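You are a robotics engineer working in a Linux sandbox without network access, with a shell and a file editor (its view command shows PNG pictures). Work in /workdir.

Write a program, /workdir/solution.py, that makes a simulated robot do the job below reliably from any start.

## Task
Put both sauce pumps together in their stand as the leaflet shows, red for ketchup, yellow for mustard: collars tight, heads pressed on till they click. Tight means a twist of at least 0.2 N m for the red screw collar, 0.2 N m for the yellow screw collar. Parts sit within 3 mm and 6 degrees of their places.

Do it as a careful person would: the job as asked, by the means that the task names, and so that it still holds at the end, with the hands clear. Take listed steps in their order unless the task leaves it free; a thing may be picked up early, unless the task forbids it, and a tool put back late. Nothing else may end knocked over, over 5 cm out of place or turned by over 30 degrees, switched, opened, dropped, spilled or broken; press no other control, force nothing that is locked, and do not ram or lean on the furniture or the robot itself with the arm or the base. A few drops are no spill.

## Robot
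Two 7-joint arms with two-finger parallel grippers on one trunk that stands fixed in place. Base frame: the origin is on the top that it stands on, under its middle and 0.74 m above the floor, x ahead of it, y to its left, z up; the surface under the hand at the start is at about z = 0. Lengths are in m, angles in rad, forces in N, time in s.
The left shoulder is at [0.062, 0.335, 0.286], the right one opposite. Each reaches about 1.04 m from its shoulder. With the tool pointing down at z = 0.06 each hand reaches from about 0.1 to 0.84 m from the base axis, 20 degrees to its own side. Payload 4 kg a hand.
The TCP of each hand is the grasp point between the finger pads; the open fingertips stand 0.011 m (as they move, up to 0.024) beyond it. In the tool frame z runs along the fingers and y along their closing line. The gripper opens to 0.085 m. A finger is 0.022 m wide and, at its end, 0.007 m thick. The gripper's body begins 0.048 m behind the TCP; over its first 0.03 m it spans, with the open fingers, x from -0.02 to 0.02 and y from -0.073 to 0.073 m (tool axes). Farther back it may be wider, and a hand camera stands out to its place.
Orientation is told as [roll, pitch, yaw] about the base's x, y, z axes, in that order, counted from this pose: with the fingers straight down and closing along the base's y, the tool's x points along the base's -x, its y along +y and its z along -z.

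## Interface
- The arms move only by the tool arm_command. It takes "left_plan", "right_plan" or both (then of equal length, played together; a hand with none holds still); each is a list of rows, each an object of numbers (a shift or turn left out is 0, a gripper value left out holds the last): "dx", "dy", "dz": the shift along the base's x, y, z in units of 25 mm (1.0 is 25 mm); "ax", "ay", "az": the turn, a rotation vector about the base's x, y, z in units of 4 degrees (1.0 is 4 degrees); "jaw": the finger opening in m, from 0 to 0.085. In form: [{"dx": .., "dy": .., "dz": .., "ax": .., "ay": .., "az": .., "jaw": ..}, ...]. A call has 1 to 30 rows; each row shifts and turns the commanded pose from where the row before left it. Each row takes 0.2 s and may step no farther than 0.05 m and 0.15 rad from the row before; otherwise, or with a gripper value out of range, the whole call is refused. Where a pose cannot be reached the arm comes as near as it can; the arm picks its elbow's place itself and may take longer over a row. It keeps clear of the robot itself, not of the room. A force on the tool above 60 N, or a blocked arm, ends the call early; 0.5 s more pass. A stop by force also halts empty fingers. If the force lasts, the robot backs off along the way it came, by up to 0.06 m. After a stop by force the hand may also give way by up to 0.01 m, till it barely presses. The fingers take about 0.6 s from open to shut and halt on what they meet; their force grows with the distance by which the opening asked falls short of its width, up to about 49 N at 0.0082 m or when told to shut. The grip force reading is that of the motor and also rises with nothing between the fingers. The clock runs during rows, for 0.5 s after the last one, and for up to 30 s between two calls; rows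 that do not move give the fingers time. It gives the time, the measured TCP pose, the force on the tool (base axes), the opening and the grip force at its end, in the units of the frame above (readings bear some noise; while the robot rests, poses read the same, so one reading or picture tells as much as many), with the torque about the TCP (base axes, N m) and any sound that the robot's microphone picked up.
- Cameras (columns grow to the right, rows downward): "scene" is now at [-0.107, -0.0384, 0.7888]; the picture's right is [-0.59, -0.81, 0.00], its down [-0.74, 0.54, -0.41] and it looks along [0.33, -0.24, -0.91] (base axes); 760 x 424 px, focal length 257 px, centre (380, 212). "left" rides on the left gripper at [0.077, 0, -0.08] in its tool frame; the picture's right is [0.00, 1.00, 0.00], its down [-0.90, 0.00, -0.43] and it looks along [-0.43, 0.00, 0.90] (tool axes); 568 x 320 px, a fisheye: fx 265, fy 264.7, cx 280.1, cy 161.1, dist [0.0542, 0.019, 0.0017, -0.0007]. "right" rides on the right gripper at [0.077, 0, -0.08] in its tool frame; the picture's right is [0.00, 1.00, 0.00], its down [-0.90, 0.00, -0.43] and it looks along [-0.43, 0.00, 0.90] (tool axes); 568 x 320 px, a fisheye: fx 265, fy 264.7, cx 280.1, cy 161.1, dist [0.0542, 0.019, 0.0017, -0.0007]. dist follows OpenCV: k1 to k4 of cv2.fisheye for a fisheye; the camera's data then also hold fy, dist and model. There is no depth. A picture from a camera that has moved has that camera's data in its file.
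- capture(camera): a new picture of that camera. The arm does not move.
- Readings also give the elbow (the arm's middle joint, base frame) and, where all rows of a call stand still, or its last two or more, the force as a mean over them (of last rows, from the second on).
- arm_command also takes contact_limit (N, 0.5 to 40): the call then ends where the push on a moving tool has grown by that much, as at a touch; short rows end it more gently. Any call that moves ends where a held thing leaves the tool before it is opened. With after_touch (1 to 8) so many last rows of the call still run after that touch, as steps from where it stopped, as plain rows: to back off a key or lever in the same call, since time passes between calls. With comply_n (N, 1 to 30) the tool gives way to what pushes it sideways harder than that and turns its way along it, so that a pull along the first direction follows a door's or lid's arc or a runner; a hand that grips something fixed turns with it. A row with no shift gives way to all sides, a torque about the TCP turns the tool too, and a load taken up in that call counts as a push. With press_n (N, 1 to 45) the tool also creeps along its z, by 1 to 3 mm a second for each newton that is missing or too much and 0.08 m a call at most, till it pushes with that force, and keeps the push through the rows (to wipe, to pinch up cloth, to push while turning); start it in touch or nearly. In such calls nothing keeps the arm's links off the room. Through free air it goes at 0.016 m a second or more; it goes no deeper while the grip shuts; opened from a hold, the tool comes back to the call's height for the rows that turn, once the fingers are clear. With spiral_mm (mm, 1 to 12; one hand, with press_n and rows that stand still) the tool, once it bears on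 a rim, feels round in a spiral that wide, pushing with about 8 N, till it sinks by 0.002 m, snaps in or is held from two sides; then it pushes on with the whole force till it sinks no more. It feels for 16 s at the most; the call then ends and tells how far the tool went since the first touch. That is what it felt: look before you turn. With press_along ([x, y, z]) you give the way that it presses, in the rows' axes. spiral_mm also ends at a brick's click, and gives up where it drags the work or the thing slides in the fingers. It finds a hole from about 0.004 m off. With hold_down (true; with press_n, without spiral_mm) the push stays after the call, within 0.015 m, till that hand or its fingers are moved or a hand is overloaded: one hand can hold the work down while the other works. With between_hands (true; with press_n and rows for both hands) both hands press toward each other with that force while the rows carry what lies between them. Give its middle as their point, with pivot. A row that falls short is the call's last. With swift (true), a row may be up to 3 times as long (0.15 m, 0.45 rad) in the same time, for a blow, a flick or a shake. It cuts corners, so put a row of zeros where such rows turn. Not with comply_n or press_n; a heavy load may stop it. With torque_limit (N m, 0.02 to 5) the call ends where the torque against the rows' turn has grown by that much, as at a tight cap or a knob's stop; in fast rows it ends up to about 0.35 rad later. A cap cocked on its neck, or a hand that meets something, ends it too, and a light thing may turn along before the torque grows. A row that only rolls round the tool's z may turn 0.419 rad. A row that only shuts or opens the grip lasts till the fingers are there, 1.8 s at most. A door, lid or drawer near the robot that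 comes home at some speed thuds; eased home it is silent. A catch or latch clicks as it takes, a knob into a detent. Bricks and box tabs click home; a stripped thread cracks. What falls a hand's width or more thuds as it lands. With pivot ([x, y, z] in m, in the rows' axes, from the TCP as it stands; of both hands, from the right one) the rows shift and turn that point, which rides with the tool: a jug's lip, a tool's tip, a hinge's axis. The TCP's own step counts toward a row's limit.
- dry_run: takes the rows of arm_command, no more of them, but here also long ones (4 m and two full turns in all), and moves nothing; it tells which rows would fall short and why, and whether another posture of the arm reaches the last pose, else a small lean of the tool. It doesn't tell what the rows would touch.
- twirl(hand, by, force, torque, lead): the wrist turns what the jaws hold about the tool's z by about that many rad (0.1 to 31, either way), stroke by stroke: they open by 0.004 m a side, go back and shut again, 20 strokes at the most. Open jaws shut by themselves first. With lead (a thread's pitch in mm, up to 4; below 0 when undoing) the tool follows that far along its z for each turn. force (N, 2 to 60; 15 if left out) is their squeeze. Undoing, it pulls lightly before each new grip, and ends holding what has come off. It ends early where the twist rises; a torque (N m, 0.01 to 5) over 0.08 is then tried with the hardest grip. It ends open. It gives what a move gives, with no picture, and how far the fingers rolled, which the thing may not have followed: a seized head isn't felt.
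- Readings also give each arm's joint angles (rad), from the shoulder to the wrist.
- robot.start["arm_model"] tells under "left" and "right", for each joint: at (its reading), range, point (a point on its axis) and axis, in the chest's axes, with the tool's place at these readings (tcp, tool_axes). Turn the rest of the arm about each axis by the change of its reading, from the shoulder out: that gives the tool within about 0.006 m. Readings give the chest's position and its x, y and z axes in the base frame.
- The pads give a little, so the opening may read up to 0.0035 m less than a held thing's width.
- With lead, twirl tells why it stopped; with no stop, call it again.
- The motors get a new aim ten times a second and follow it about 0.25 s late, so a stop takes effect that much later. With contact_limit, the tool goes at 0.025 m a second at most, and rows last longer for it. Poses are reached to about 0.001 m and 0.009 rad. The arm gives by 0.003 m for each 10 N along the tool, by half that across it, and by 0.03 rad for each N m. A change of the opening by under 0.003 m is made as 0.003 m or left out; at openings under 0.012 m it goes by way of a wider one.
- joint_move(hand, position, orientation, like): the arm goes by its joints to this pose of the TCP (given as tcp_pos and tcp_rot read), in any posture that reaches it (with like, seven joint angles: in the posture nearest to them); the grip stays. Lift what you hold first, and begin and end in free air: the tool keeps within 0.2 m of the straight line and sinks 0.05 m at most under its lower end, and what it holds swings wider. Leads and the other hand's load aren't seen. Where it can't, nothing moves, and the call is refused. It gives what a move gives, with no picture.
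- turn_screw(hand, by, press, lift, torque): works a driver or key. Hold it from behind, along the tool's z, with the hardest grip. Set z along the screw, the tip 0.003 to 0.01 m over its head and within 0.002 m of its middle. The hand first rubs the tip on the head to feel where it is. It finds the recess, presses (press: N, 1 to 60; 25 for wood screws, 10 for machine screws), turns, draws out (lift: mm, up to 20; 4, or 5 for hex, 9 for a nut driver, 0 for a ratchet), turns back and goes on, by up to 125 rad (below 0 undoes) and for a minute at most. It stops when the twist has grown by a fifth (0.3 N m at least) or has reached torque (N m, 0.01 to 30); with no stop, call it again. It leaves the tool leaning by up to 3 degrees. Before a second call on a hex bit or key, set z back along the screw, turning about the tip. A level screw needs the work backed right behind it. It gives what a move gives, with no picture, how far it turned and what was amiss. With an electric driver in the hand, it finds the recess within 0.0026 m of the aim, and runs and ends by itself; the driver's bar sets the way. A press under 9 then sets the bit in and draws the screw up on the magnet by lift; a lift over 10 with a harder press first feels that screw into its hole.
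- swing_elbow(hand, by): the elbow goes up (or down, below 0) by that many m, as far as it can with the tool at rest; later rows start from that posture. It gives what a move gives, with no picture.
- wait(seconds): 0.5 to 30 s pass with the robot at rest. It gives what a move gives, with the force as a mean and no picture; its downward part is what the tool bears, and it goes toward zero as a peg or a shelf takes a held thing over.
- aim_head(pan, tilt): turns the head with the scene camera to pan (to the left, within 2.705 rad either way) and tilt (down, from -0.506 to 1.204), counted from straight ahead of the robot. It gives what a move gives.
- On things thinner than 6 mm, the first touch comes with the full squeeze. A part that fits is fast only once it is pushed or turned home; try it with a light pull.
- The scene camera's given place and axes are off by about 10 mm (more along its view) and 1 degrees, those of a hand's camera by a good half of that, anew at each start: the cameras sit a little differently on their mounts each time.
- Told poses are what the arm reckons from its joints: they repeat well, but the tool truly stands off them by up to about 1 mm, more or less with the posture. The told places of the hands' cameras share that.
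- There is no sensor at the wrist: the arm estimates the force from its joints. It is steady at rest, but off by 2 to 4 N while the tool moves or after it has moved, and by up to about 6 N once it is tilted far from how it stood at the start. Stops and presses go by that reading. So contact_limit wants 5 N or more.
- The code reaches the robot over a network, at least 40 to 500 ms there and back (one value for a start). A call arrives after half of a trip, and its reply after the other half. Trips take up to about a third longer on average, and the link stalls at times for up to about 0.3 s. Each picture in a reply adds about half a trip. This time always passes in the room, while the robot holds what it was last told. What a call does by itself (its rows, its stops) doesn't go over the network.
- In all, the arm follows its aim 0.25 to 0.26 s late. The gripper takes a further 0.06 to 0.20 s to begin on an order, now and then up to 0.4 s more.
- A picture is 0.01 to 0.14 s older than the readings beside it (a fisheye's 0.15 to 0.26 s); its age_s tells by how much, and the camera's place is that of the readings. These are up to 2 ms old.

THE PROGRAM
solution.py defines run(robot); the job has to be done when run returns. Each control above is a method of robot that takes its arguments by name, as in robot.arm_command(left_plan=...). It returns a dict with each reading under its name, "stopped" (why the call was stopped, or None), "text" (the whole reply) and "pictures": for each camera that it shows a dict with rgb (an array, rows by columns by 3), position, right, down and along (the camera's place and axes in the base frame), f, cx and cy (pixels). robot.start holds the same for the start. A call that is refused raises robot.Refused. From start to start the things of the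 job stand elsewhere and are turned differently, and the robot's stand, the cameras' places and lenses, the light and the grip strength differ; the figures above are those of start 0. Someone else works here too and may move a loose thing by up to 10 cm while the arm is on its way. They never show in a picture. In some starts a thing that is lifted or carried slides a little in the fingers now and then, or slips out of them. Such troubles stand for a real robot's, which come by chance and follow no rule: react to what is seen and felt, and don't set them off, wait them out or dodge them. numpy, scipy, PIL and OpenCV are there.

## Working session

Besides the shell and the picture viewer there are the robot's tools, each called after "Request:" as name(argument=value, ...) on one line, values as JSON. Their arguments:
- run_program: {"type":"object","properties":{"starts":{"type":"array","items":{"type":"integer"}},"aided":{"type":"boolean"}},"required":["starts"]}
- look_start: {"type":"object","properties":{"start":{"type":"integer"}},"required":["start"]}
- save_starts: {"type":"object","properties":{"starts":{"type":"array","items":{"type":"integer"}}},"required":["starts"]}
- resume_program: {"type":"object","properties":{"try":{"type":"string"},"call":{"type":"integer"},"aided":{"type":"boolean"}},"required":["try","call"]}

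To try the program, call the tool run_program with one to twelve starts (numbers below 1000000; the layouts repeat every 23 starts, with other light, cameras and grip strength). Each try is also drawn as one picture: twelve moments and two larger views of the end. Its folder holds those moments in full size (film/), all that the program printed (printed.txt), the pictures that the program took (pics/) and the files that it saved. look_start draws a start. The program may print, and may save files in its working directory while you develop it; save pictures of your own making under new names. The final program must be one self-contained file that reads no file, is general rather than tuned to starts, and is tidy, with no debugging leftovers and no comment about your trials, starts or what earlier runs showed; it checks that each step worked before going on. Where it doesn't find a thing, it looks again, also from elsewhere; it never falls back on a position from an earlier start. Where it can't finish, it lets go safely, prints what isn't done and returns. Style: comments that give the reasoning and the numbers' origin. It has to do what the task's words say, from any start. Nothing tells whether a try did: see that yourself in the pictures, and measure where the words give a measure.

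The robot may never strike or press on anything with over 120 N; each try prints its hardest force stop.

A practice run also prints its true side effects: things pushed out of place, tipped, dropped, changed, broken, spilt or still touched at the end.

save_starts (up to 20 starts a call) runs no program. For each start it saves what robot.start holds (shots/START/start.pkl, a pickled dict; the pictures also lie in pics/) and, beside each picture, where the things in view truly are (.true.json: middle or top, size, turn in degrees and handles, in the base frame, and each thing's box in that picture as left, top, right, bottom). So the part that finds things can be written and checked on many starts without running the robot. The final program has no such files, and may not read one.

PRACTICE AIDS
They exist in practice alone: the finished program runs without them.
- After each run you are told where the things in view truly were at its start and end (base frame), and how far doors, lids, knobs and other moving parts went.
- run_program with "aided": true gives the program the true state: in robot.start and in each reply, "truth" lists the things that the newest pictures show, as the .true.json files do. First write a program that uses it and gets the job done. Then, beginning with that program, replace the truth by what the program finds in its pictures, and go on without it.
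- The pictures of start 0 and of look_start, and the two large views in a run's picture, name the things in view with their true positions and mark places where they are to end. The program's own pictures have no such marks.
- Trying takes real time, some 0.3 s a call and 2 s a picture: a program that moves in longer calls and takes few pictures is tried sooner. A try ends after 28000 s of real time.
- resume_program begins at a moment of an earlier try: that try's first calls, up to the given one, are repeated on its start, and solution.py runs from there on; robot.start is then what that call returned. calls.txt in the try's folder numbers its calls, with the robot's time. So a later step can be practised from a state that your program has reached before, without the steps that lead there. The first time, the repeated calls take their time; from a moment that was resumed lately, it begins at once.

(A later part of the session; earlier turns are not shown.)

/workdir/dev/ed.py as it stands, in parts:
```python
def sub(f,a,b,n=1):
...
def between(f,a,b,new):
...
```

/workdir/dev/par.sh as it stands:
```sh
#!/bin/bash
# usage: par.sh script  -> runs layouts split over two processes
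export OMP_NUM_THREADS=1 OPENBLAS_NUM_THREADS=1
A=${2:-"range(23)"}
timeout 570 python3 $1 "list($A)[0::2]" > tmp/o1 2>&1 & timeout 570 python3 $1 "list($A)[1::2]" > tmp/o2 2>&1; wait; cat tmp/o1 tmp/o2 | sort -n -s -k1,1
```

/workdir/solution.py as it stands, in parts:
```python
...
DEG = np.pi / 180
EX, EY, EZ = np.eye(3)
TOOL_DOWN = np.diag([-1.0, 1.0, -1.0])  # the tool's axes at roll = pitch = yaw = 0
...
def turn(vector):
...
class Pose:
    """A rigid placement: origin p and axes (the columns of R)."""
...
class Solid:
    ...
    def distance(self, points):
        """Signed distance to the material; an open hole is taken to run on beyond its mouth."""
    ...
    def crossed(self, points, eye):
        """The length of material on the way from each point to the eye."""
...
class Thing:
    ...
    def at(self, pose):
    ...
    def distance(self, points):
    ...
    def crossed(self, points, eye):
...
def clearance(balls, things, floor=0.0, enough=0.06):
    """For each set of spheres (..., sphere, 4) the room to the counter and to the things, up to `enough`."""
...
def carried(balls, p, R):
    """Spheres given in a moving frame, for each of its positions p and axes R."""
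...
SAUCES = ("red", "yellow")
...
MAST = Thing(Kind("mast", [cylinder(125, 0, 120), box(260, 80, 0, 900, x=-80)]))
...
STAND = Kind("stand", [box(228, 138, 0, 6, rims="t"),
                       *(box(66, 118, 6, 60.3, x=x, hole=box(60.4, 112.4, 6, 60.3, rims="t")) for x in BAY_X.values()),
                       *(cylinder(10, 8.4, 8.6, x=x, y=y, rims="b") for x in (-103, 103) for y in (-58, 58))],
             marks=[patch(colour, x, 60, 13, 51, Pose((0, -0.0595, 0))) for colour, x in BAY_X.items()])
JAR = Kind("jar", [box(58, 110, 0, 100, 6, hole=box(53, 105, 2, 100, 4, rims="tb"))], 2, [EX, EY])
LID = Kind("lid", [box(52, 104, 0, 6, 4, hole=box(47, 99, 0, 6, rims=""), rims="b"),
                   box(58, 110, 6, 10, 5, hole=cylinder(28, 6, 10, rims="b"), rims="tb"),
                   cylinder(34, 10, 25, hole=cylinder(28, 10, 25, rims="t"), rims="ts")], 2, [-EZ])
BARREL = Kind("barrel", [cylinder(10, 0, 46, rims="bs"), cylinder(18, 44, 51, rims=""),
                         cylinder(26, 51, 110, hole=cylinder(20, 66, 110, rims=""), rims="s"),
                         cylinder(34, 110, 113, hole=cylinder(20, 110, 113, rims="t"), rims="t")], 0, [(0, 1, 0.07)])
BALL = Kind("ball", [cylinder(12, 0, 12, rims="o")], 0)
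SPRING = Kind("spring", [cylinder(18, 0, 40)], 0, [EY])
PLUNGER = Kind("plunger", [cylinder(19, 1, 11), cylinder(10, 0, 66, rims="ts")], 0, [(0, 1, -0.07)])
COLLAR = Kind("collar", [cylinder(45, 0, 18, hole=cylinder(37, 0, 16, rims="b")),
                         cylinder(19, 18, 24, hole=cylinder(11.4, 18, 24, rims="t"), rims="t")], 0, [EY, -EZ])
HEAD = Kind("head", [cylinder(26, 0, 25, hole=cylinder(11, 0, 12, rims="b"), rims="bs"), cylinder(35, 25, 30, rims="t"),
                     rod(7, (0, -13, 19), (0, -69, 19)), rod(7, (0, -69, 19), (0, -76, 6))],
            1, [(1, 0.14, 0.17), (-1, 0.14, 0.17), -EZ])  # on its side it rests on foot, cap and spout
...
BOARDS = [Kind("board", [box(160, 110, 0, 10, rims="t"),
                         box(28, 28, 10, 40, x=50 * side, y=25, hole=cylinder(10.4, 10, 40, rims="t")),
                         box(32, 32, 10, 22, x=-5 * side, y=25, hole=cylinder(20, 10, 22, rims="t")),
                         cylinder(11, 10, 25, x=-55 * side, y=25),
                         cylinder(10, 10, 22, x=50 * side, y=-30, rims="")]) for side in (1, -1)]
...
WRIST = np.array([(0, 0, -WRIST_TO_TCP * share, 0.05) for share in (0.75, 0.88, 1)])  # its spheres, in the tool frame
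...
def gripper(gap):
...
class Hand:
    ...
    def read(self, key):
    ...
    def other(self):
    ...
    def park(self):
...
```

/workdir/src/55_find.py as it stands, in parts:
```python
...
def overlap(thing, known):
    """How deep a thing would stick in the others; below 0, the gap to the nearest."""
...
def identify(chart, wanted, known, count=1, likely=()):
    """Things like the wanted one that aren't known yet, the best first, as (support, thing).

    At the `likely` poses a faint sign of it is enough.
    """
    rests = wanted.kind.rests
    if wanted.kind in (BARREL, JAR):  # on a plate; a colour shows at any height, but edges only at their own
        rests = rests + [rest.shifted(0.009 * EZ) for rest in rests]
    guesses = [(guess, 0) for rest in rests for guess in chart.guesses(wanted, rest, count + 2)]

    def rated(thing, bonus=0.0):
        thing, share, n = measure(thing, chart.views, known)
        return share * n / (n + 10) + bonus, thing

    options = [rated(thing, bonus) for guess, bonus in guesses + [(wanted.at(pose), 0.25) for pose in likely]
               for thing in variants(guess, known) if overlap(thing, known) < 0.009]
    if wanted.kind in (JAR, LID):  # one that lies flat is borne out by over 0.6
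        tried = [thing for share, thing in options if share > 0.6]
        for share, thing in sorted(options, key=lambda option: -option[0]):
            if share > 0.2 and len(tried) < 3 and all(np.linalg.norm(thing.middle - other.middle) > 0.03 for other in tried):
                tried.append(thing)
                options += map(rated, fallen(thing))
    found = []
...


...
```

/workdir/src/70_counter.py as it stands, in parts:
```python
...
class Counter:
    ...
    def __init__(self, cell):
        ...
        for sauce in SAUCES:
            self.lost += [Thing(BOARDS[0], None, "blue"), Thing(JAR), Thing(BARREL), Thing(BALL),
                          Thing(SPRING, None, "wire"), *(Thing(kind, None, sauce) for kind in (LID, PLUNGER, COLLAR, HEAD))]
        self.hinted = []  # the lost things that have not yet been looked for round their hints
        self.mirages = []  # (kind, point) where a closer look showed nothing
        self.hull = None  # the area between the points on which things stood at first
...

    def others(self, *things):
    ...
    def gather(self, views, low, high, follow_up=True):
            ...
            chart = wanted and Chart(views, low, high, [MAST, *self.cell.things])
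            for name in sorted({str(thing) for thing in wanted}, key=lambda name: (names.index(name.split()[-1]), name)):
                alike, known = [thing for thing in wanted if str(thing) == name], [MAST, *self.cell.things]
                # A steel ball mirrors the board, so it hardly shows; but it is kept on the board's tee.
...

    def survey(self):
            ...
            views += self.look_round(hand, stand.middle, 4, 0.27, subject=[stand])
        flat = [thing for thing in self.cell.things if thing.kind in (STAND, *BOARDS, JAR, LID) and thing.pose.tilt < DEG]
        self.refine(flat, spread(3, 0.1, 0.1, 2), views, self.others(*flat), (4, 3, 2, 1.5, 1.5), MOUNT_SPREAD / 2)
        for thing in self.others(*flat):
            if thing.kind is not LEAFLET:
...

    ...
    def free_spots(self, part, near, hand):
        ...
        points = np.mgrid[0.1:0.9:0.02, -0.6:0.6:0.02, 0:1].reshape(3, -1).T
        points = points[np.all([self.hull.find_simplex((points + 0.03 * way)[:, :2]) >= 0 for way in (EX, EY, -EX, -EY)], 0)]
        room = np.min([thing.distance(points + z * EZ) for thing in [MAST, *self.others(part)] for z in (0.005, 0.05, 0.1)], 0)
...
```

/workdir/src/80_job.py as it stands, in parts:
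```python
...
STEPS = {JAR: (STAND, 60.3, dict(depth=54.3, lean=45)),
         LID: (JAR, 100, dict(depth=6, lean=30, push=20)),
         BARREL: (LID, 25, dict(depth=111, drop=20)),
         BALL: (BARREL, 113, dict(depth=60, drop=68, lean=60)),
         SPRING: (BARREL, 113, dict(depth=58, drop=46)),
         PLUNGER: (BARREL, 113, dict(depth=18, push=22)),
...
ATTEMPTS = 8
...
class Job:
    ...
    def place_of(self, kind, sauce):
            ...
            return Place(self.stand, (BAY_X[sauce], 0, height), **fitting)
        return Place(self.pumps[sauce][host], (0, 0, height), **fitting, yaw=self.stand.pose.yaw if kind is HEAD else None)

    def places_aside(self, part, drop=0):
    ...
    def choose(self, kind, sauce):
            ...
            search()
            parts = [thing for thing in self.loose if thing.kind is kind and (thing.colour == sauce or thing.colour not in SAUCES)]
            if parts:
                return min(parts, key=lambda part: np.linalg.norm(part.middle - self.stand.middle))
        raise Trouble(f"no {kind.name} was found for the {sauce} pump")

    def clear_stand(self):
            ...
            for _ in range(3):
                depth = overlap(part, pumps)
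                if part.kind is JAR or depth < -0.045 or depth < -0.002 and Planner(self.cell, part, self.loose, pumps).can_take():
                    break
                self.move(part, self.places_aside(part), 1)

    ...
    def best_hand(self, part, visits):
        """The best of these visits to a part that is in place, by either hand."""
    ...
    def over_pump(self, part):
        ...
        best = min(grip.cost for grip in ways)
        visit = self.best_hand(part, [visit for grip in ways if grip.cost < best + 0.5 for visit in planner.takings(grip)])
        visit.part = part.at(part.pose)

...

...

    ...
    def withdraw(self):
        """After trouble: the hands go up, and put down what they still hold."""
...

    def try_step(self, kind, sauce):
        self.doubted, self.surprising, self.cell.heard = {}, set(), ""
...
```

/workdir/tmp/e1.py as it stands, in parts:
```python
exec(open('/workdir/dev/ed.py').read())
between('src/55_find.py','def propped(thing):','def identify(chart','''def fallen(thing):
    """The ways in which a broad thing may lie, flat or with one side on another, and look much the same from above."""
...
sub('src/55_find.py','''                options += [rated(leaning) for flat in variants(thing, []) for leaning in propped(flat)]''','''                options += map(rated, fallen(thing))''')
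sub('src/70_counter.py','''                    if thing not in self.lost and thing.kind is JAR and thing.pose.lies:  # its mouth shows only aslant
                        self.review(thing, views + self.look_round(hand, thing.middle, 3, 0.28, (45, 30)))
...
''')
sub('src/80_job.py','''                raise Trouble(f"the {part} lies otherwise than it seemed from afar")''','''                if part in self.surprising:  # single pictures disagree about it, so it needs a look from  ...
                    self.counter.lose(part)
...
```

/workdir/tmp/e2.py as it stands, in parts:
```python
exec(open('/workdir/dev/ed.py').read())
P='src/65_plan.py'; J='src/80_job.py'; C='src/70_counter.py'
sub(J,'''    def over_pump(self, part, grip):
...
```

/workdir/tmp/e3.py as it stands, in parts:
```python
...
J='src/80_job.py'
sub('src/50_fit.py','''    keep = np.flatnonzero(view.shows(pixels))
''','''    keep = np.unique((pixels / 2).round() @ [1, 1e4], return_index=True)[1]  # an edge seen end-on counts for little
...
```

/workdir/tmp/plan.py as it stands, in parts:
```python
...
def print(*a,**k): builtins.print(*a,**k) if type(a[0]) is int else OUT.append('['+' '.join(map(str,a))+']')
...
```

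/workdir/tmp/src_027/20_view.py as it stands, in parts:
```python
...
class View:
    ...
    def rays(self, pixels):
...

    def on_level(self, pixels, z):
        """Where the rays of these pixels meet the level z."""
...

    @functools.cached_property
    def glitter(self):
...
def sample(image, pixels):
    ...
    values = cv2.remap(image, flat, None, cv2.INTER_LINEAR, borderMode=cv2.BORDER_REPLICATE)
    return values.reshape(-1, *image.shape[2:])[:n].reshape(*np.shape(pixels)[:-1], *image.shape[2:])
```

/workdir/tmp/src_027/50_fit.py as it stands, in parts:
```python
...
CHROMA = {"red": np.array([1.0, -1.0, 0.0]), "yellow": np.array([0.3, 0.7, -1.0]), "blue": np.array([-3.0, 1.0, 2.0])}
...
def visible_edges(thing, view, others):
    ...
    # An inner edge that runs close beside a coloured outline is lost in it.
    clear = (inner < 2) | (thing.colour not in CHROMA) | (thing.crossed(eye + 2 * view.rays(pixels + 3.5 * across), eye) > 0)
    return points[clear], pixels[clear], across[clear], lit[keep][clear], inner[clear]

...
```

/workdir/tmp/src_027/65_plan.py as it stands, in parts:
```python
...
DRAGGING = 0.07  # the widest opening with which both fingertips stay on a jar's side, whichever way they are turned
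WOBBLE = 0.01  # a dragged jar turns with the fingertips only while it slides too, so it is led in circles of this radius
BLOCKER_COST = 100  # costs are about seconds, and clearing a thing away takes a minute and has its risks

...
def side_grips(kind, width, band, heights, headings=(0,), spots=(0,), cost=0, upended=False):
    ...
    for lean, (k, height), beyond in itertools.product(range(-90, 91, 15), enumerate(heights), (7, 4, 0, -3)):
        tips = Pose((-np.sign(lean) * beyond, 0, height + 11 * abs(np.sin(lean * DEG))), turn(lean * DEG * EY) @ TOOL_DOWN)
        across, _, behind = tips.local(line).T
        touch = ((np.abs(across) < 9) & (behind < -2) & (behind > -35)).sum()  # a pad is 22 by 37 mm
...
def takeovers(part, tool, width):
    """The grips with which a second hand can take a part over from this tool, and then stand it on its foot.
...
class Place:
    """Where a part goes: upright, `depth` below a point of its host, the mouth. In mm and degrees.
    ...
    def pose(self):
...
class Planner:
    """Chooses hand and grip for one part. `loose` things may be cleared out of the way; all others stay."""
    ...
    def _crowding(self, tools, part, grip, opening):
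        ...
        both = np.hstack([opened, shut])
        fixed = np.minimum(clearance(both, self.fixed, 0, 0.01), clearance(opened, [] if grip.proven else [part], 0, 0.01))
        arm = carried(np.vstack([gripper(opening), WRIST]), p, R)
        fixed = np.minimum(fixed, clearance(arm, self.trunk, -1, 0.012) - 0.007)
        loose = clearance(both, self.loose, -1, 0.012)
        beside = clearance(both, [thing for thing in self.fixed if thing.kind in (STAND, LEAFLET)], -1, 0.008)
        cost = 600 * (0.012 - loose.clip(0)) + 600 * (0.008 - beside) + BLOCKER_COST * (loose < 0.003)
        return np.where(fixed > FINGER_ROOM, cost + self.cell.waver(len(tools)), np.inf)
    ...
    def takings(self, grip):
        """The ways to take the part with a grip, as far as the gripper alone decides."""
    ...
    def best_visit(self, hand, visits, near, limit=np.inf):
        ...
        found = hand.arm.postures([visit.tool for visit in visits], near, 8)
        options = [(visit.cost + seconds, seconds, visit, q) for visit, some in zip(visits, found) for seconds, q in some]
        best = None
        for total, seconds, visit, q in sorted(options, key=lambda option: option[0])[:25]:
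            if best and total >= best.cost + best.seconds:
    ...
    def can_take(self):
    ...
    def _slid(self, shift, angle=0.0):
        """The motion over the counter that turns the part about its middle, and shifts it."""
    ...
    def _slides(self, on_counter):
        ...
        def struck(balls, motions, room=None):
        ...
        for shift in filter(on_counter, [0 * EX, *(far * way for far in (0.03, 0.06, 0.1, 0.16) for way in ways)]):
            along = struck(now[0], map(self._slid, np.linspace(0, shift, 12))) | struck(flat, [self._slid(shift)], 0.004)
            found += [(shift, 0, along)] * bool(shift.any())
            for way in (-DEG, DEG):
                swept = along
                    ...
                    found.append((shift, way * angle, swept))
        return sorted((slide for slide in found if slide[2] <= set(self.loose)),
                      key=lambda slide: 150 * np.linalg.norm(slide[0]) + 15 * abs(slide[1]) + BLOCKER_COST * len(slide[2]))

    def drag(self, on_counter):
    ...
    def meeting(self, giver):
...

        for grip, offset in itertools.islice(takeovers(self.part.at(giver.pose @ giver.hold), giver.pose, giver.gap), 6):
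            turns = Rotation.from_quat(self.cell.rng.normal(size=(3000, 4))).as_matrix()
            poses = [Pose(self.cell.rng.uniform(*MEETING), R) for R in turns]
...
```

```bash
cd /workdir && cp -r src tmp/src_pre_tidy && cat > tmp/e.py <<'EOF'
exec(open('/workdir/dev/ed.py').read())
between('src/20_view.py', '    def on_level(self, pixels, z):', '    @functools.cached_property', '')
sub('src/20_view.py', "*image.shape[2:])\n\n", "*image.shape[2:])\n") if open('/workdir/src/20_view.py').read().endswith('\n\n') else None
sub('src/50_fit.py', """    clear = (inner < 2) | (thing.colour not in CHROMA) | (thing.crossed(eye + 2 * view.rays(pixels + 3.5 * across), eye) > 0)
""", """    well_inside = thing.crossed(eye + 2 * view.rays(pixels + 3.5 * across), eye) > 0
    clear = (inner < 2) | (thing.colour not in CHROMA) | well_inside
""")
sub('src/55_find.py', """            if share > 0.2 and len(tried) < 3 and all(np.linalg.norm(thing.middle - other.middle) > 0.03 for other in tried):
""", """            elsewhere = all(np.linalg.norm(thing.middle - other.middle) > 0.03 for other in tried)
            if share > 0.2 and len(tried) < 3 and elsewhere:
""")
sub('src/65_plan.py', """WOBBLE = 0.01  # a dragged jar turns with the fingertips only while it slides too, so it is led in circles of this radius
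""", """WOBBLE = 0.01  # a dragged jar turns with the fingertips only while it slides, so it is led in circles of this radius
""")
sub('src/65_plan.py', """        tips = Pose((-np.sign(lean) * beyond, 0, height + 11 * abs(np.sin(lean * DEG))), turn(lean * DEG * EY) @ TOOL_DOWN)
""", """        middle = (-np.sign(lean) * beyond, 0, height + 11 * abs(np.sin(lean * DEG)))
        tips = Pose(middle, turn(lean * DEG * EY) @ TOOL_DOWN)
""")
sub('src/65_plan.py', """        fixed = np.minimum(clearance(both, self.fixed, 0, 0.01), clearance(opened, [] if grip.proven else [part], 0, 0.01))
        arm = carried(np.vstack([gripper(opening), WRIST]), p, R)
        fixed = np.minimum(fixed, clearance(arm, self.trunk, -1, 0.012) - 0.007)
""", """        arm = carried(np.vstack([gripper(opening), WRIST]), p, R)
        fixed = np.min([clearance(both, self.fixed, 0, 0.01),
                        clearance(opened, [] if grip.proven else [part], 0, 0.01),
                        clearance(arm, self.trunk, -1, 0.012) - 0.007], 0)
""")
sub('src/65_plan.py', """        options = [(visit.cost + seconds, seconds, visit, q) for visit, some in zip(visits, found) for seconds, q in some]
""", """        options = [(visit.cost + seconds, seconds, visit, q)
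                   for visit, postures in zip(visits, found) for seconds, q in postures]
""")
sub('src/65_plan.py', """            along = struck(now[0], map(self._slid, np.linspace(0, shift, 12))) | struck(flat, [self._slid(shift)], 0.004)
""", """            along = struck(now[0], map(self._slid, np.linspace(0, shift, 12)))
            along |= struck(flat, [self._slid(shift)], 0.004)
""")
sub('src/65_plan.py', """        return sorted((slide for slide in found if slide[2] <= set(self.loose)),
                      key=lambda slide: 150 * np.linalg.norm(slide[0]) + 15 * abs(slide[1]) + BLOCKER_COST * len(slide[2]))
""", """
        def cost(slide):
            shift, angle, blockers = slide
            return 150 * np.linalg.norm(shift) + 15 * abs(angle) + BLOCKER_COST * len(blockers)

        return sorted((slide for slide in found if slide[2] <= set(self.loose)), key=cost)
""")
sub('src/65_plan.py', """        for grip, offset in itertools.islice(takeovers(self.part.at(giver.pose @ giver.hold), giver.pose, giver.gap), 6):
""", """        held = self.part.at(giver.pose @ giver.hold)
        for grip, offset in itertools.islice(takeovers(held, giver.pose, giver.gap), 6):
""")
sub('src/70_counter.py', """            self.lost += [Thing(BOARDS[0], None, "blue"), Thing(JAR), Thing(BARREL), Thing(BALL),
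                          Thing(SPRING, None, "wire"), *(Thing(kind, None, sauce) for kind in (LID, PLUNGER, COLLAR, HEAD))]
""", """            self.lost += [Thing(BOARDS[0], None, "blue"), Thing(JAR), Thing(BARREL), Thing(BALL),
                          Thing(SPRING, None, "wire")]
            self.lost += [Thing(kind, None, sauce) for kind in (LID, PLUNGER, COLLAR, HEAD)]
""")
sub('src/70_counter.py', """            for name in sorted({str(thing) for thing in wanted}, key=lambda name: (names.index(name.split()[-1]), name)):
""", """            for _, name in sorted({(names.index(thing.kind.name), str(thing)) for thing in wanted}):
""")
sub('src/70_counter.py', """        flat = [thing for thing in self.cell.things if thing.kind in (STAND, *BOARDS, JAR, LID) and thing.pose.tilt < DEG]
""", """        flat = [thing for thing in self.cell.things
                if thing.kind in (STAND, *BOARDS, JAR, LID) and thing.pose.tilt < DEG]
""")
between('src/70_counter.py', "        points = points[np.all([self.hull", None, """        for way in (EX, EY, -EX, -EY):
            points = points[self.hull.find_simplex((points + 0.03 * way)[:, :2]) >= 0]
        footprint = np.linalg.norm((part.kind.skin - part.kind.middle)[:, :2], axis=1).max()
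        room = np.min([thing.distance(points + z * EZ)
                       for thing in [MAST, *self.others(part)] for z in (0.005, 0.05, 0.1)], 0)
        room -= part.kind.radius if part.kind is BARREL else footprint  # a barrel is laid down
        stretch = np.abs(np.linalg.norm((points - hand.arm.shoulder)[:, :2], axis=1) - 0.48)  # off the middle of reach
        cost = np.linalg.norm(points - near, axis=1) + 4 * (stretch - 0.15).clip(0) - 6 * room.clip(None, 0.055)
        spots = [part.middle * [1, 1, 0]]  # the new ones keep away from where it was, and from each other
        for point in points[np.argsort(cost)][room[np.argsort(cost)] > 0.005]:
            if len(spots) < 4 and all(np.linalg.norm(point - other) > 0.07 for other in spots):
                spots.append(point)
        return spots[1:]
""")
sub('src/80_job.py', """        return Place(self.pumps[sauce][host], (0, 0, height), **fitting, yaw=self.stand.pose.yaw if kind is HEAD else None)
""", """        yaw = self.stand.pose.yaw if kind is HEAD else None  # the spouts point to the labels' side
        return Place(self.pumps[sauce][host], (0, 0, height), **fitting, yaw=yaw)
""")
sub('src/80_job.py', """            parts = [thing for thing in self.loose if thing.kind is kind and (thing.colour == sauce or thing.colour not in SAUCES)]
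""", """            parts = [thing for thing in self.loose
                     if thing.kind is kind and (thing.colour == sauce or thing.colour not in SAUCES)]
""")
sub('src/80_job.py', """                depth = overlap(part, pumps)
                if part.kind is JAR or depth < -0.045 or depth < -0.002 and Planner(self.cell, part, self.loose, pumps).can_take():
                    break
""", """                gap = -overlap(part, pumps)
                if part.kind is JAR or gap > 0.045:
                    break
                if gap > 0.002 and Planner(self.cell, part, self.loose, pumps).can_take():
                    break
""")
sub('src/80_job.py', """        visit = self.best_hand(part, [visit for grip in ways if grip.cost < best + 0.5 for visit in planner.takings(grip)])
""", """        ways = [grip for grip in ways if grip.cost < best + 0.5]
        visit = self.best_hand(part, [visit for grip in ways for visit in planner.takings(grip)])
""")
between('src/80_job.py', "    def try_step(self, kind, sauce):", None, '''    def persist(self, name, action, *arguments):
        """Try an action till it works, each time from a safe state and a little differently. Returns whether it did."""
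        self.doubted, self.surprising, self.cell.heard = {}, set(), ""
        for setbacks in range(ATTEMPTS):
            self.cell.setbacks = setbacks
            try:
                self.withdraw()
                action(*arguments)
                return True
            except Trouble as trouble:
                print(f"{name}: {trouble}")
        return False

    def survey(self):
        self.stand = self.counter.survey()

    def stand_clear(self):
        for hand in self.cell.hands:
            hand.park()

    def run(self):
        """Each step for both pumps. One that fails gets a second turn, since the other may have cleared its way."""
        if not self.persist("survey", self.survey):
            return
        for number, kind in enumerate(STEPS):
            for sauce in 2 * SAUCES:
                if len(self.finished[sauce]) == number and self.persist(f"{sauce} {kind.name}", self.step, kind, sauce):
                    self.finished[sauce].append(kind)
        self.persist("standing clear", self.stand_clear)


def run(robot):
    job = Job(robot)
    job.run()
    for sauce, finished in job.finished.items():
        missing = [kind.name for kind in STEPS if kind not in finished]
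        print(f"{sauce} pump: " + (f"not done: {', '.join(missing)}" if missing else "done"))
''')
EOF
python tmp/e.py && awk 'length > 120 {print FILENAME":"FNR": "length}' src/*.py; python dev/lint.py; grep -n on_level -r dev/*.py tmp/fake.py | head; dev/build.sh dev; tail -c 200 src/20_view.py | cat -A | tail -3; grep -n -B3 '^# -----' solution.py | grep -c '^[0-9]*-$'
```

```text
2693 solution.py
, 2)$
    values = cv2.remap(image, flat, None, cv2.INTER_LINEAR, borderMode=cv2.BORDER_REPLICATE)$
    return values.reshape(-1, *image.shape[2:])[:n].reshape(*np.shape(pixels)[:-1], *image.shape[2:])$
22
```

```bash
cd /workdir && dev/par.sh tmp/m3.py "range(16)"
```

```text
023_start169 33 37 6s | jar 0.76 
023_start169 33 41 31s | jar 0.66 
026_start180 32 36 26s | jar 0.83 [-1. -0. -1.] 91/92 | barrel 0.37 [ -81. -119.  -38.] 86/0 | yellow plunger 0.82 [-0. -1. -0.] 94/94
026_start177 44 48 36s | jar 0.77 [-1.  1. -1.] 73/73 | yellow lid 0.79 [ 2. -1. -1.] 4/0
026_start184 40 44 6s | jar 0.79 [-0. -1. -0.] 88/90
026_start181 36 40 16s | jar 0.63 [ 0.  1. -2.] 90/90
026_start182 28 32 11s | jar 0.65 [-1. -1. -1.] 88/88
026_start178 36 40 7s | jar 0.78 [ 0.  0. -0.] 90/90
026_start183 34 38 12s | jar 0.70 [-1. -0. -0.] 0/0 | red collar 0.73 [-2.  0. -0.] 0/0 | spring 0.51 [-3. -0. -0.] 0/0
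026_start180 32 40 37s | jar 0.80 [-1.  0. -1.] 91/92 | barrel LOST [ 39. -89.  40.] 0/89 | yellow plunger 0.79 [-1. -1. -0.] 94/94
026_start177 44 52 64s | jar 0.68 [-0.  1. -1.] 74/73 | yellow lid 0.73 [ 1.  1. -0.] 0/0
026_start184 48 52 8s | jar 0.72 [-0. -1. -0.] 89/90
026_start181 43 47 9s | jar 0.61 [-1.  0. -2.] 83/83
026_start173 42 46 9s | jar 0.68 [-0. -1. -0.] 90/90
026_start183 55 59 17s | jar 0.58 [ 0. -0.  0.] 90/90
026_start173 34 38 10s | jar 0.84 [-1. -2. -0.] 0/0
```

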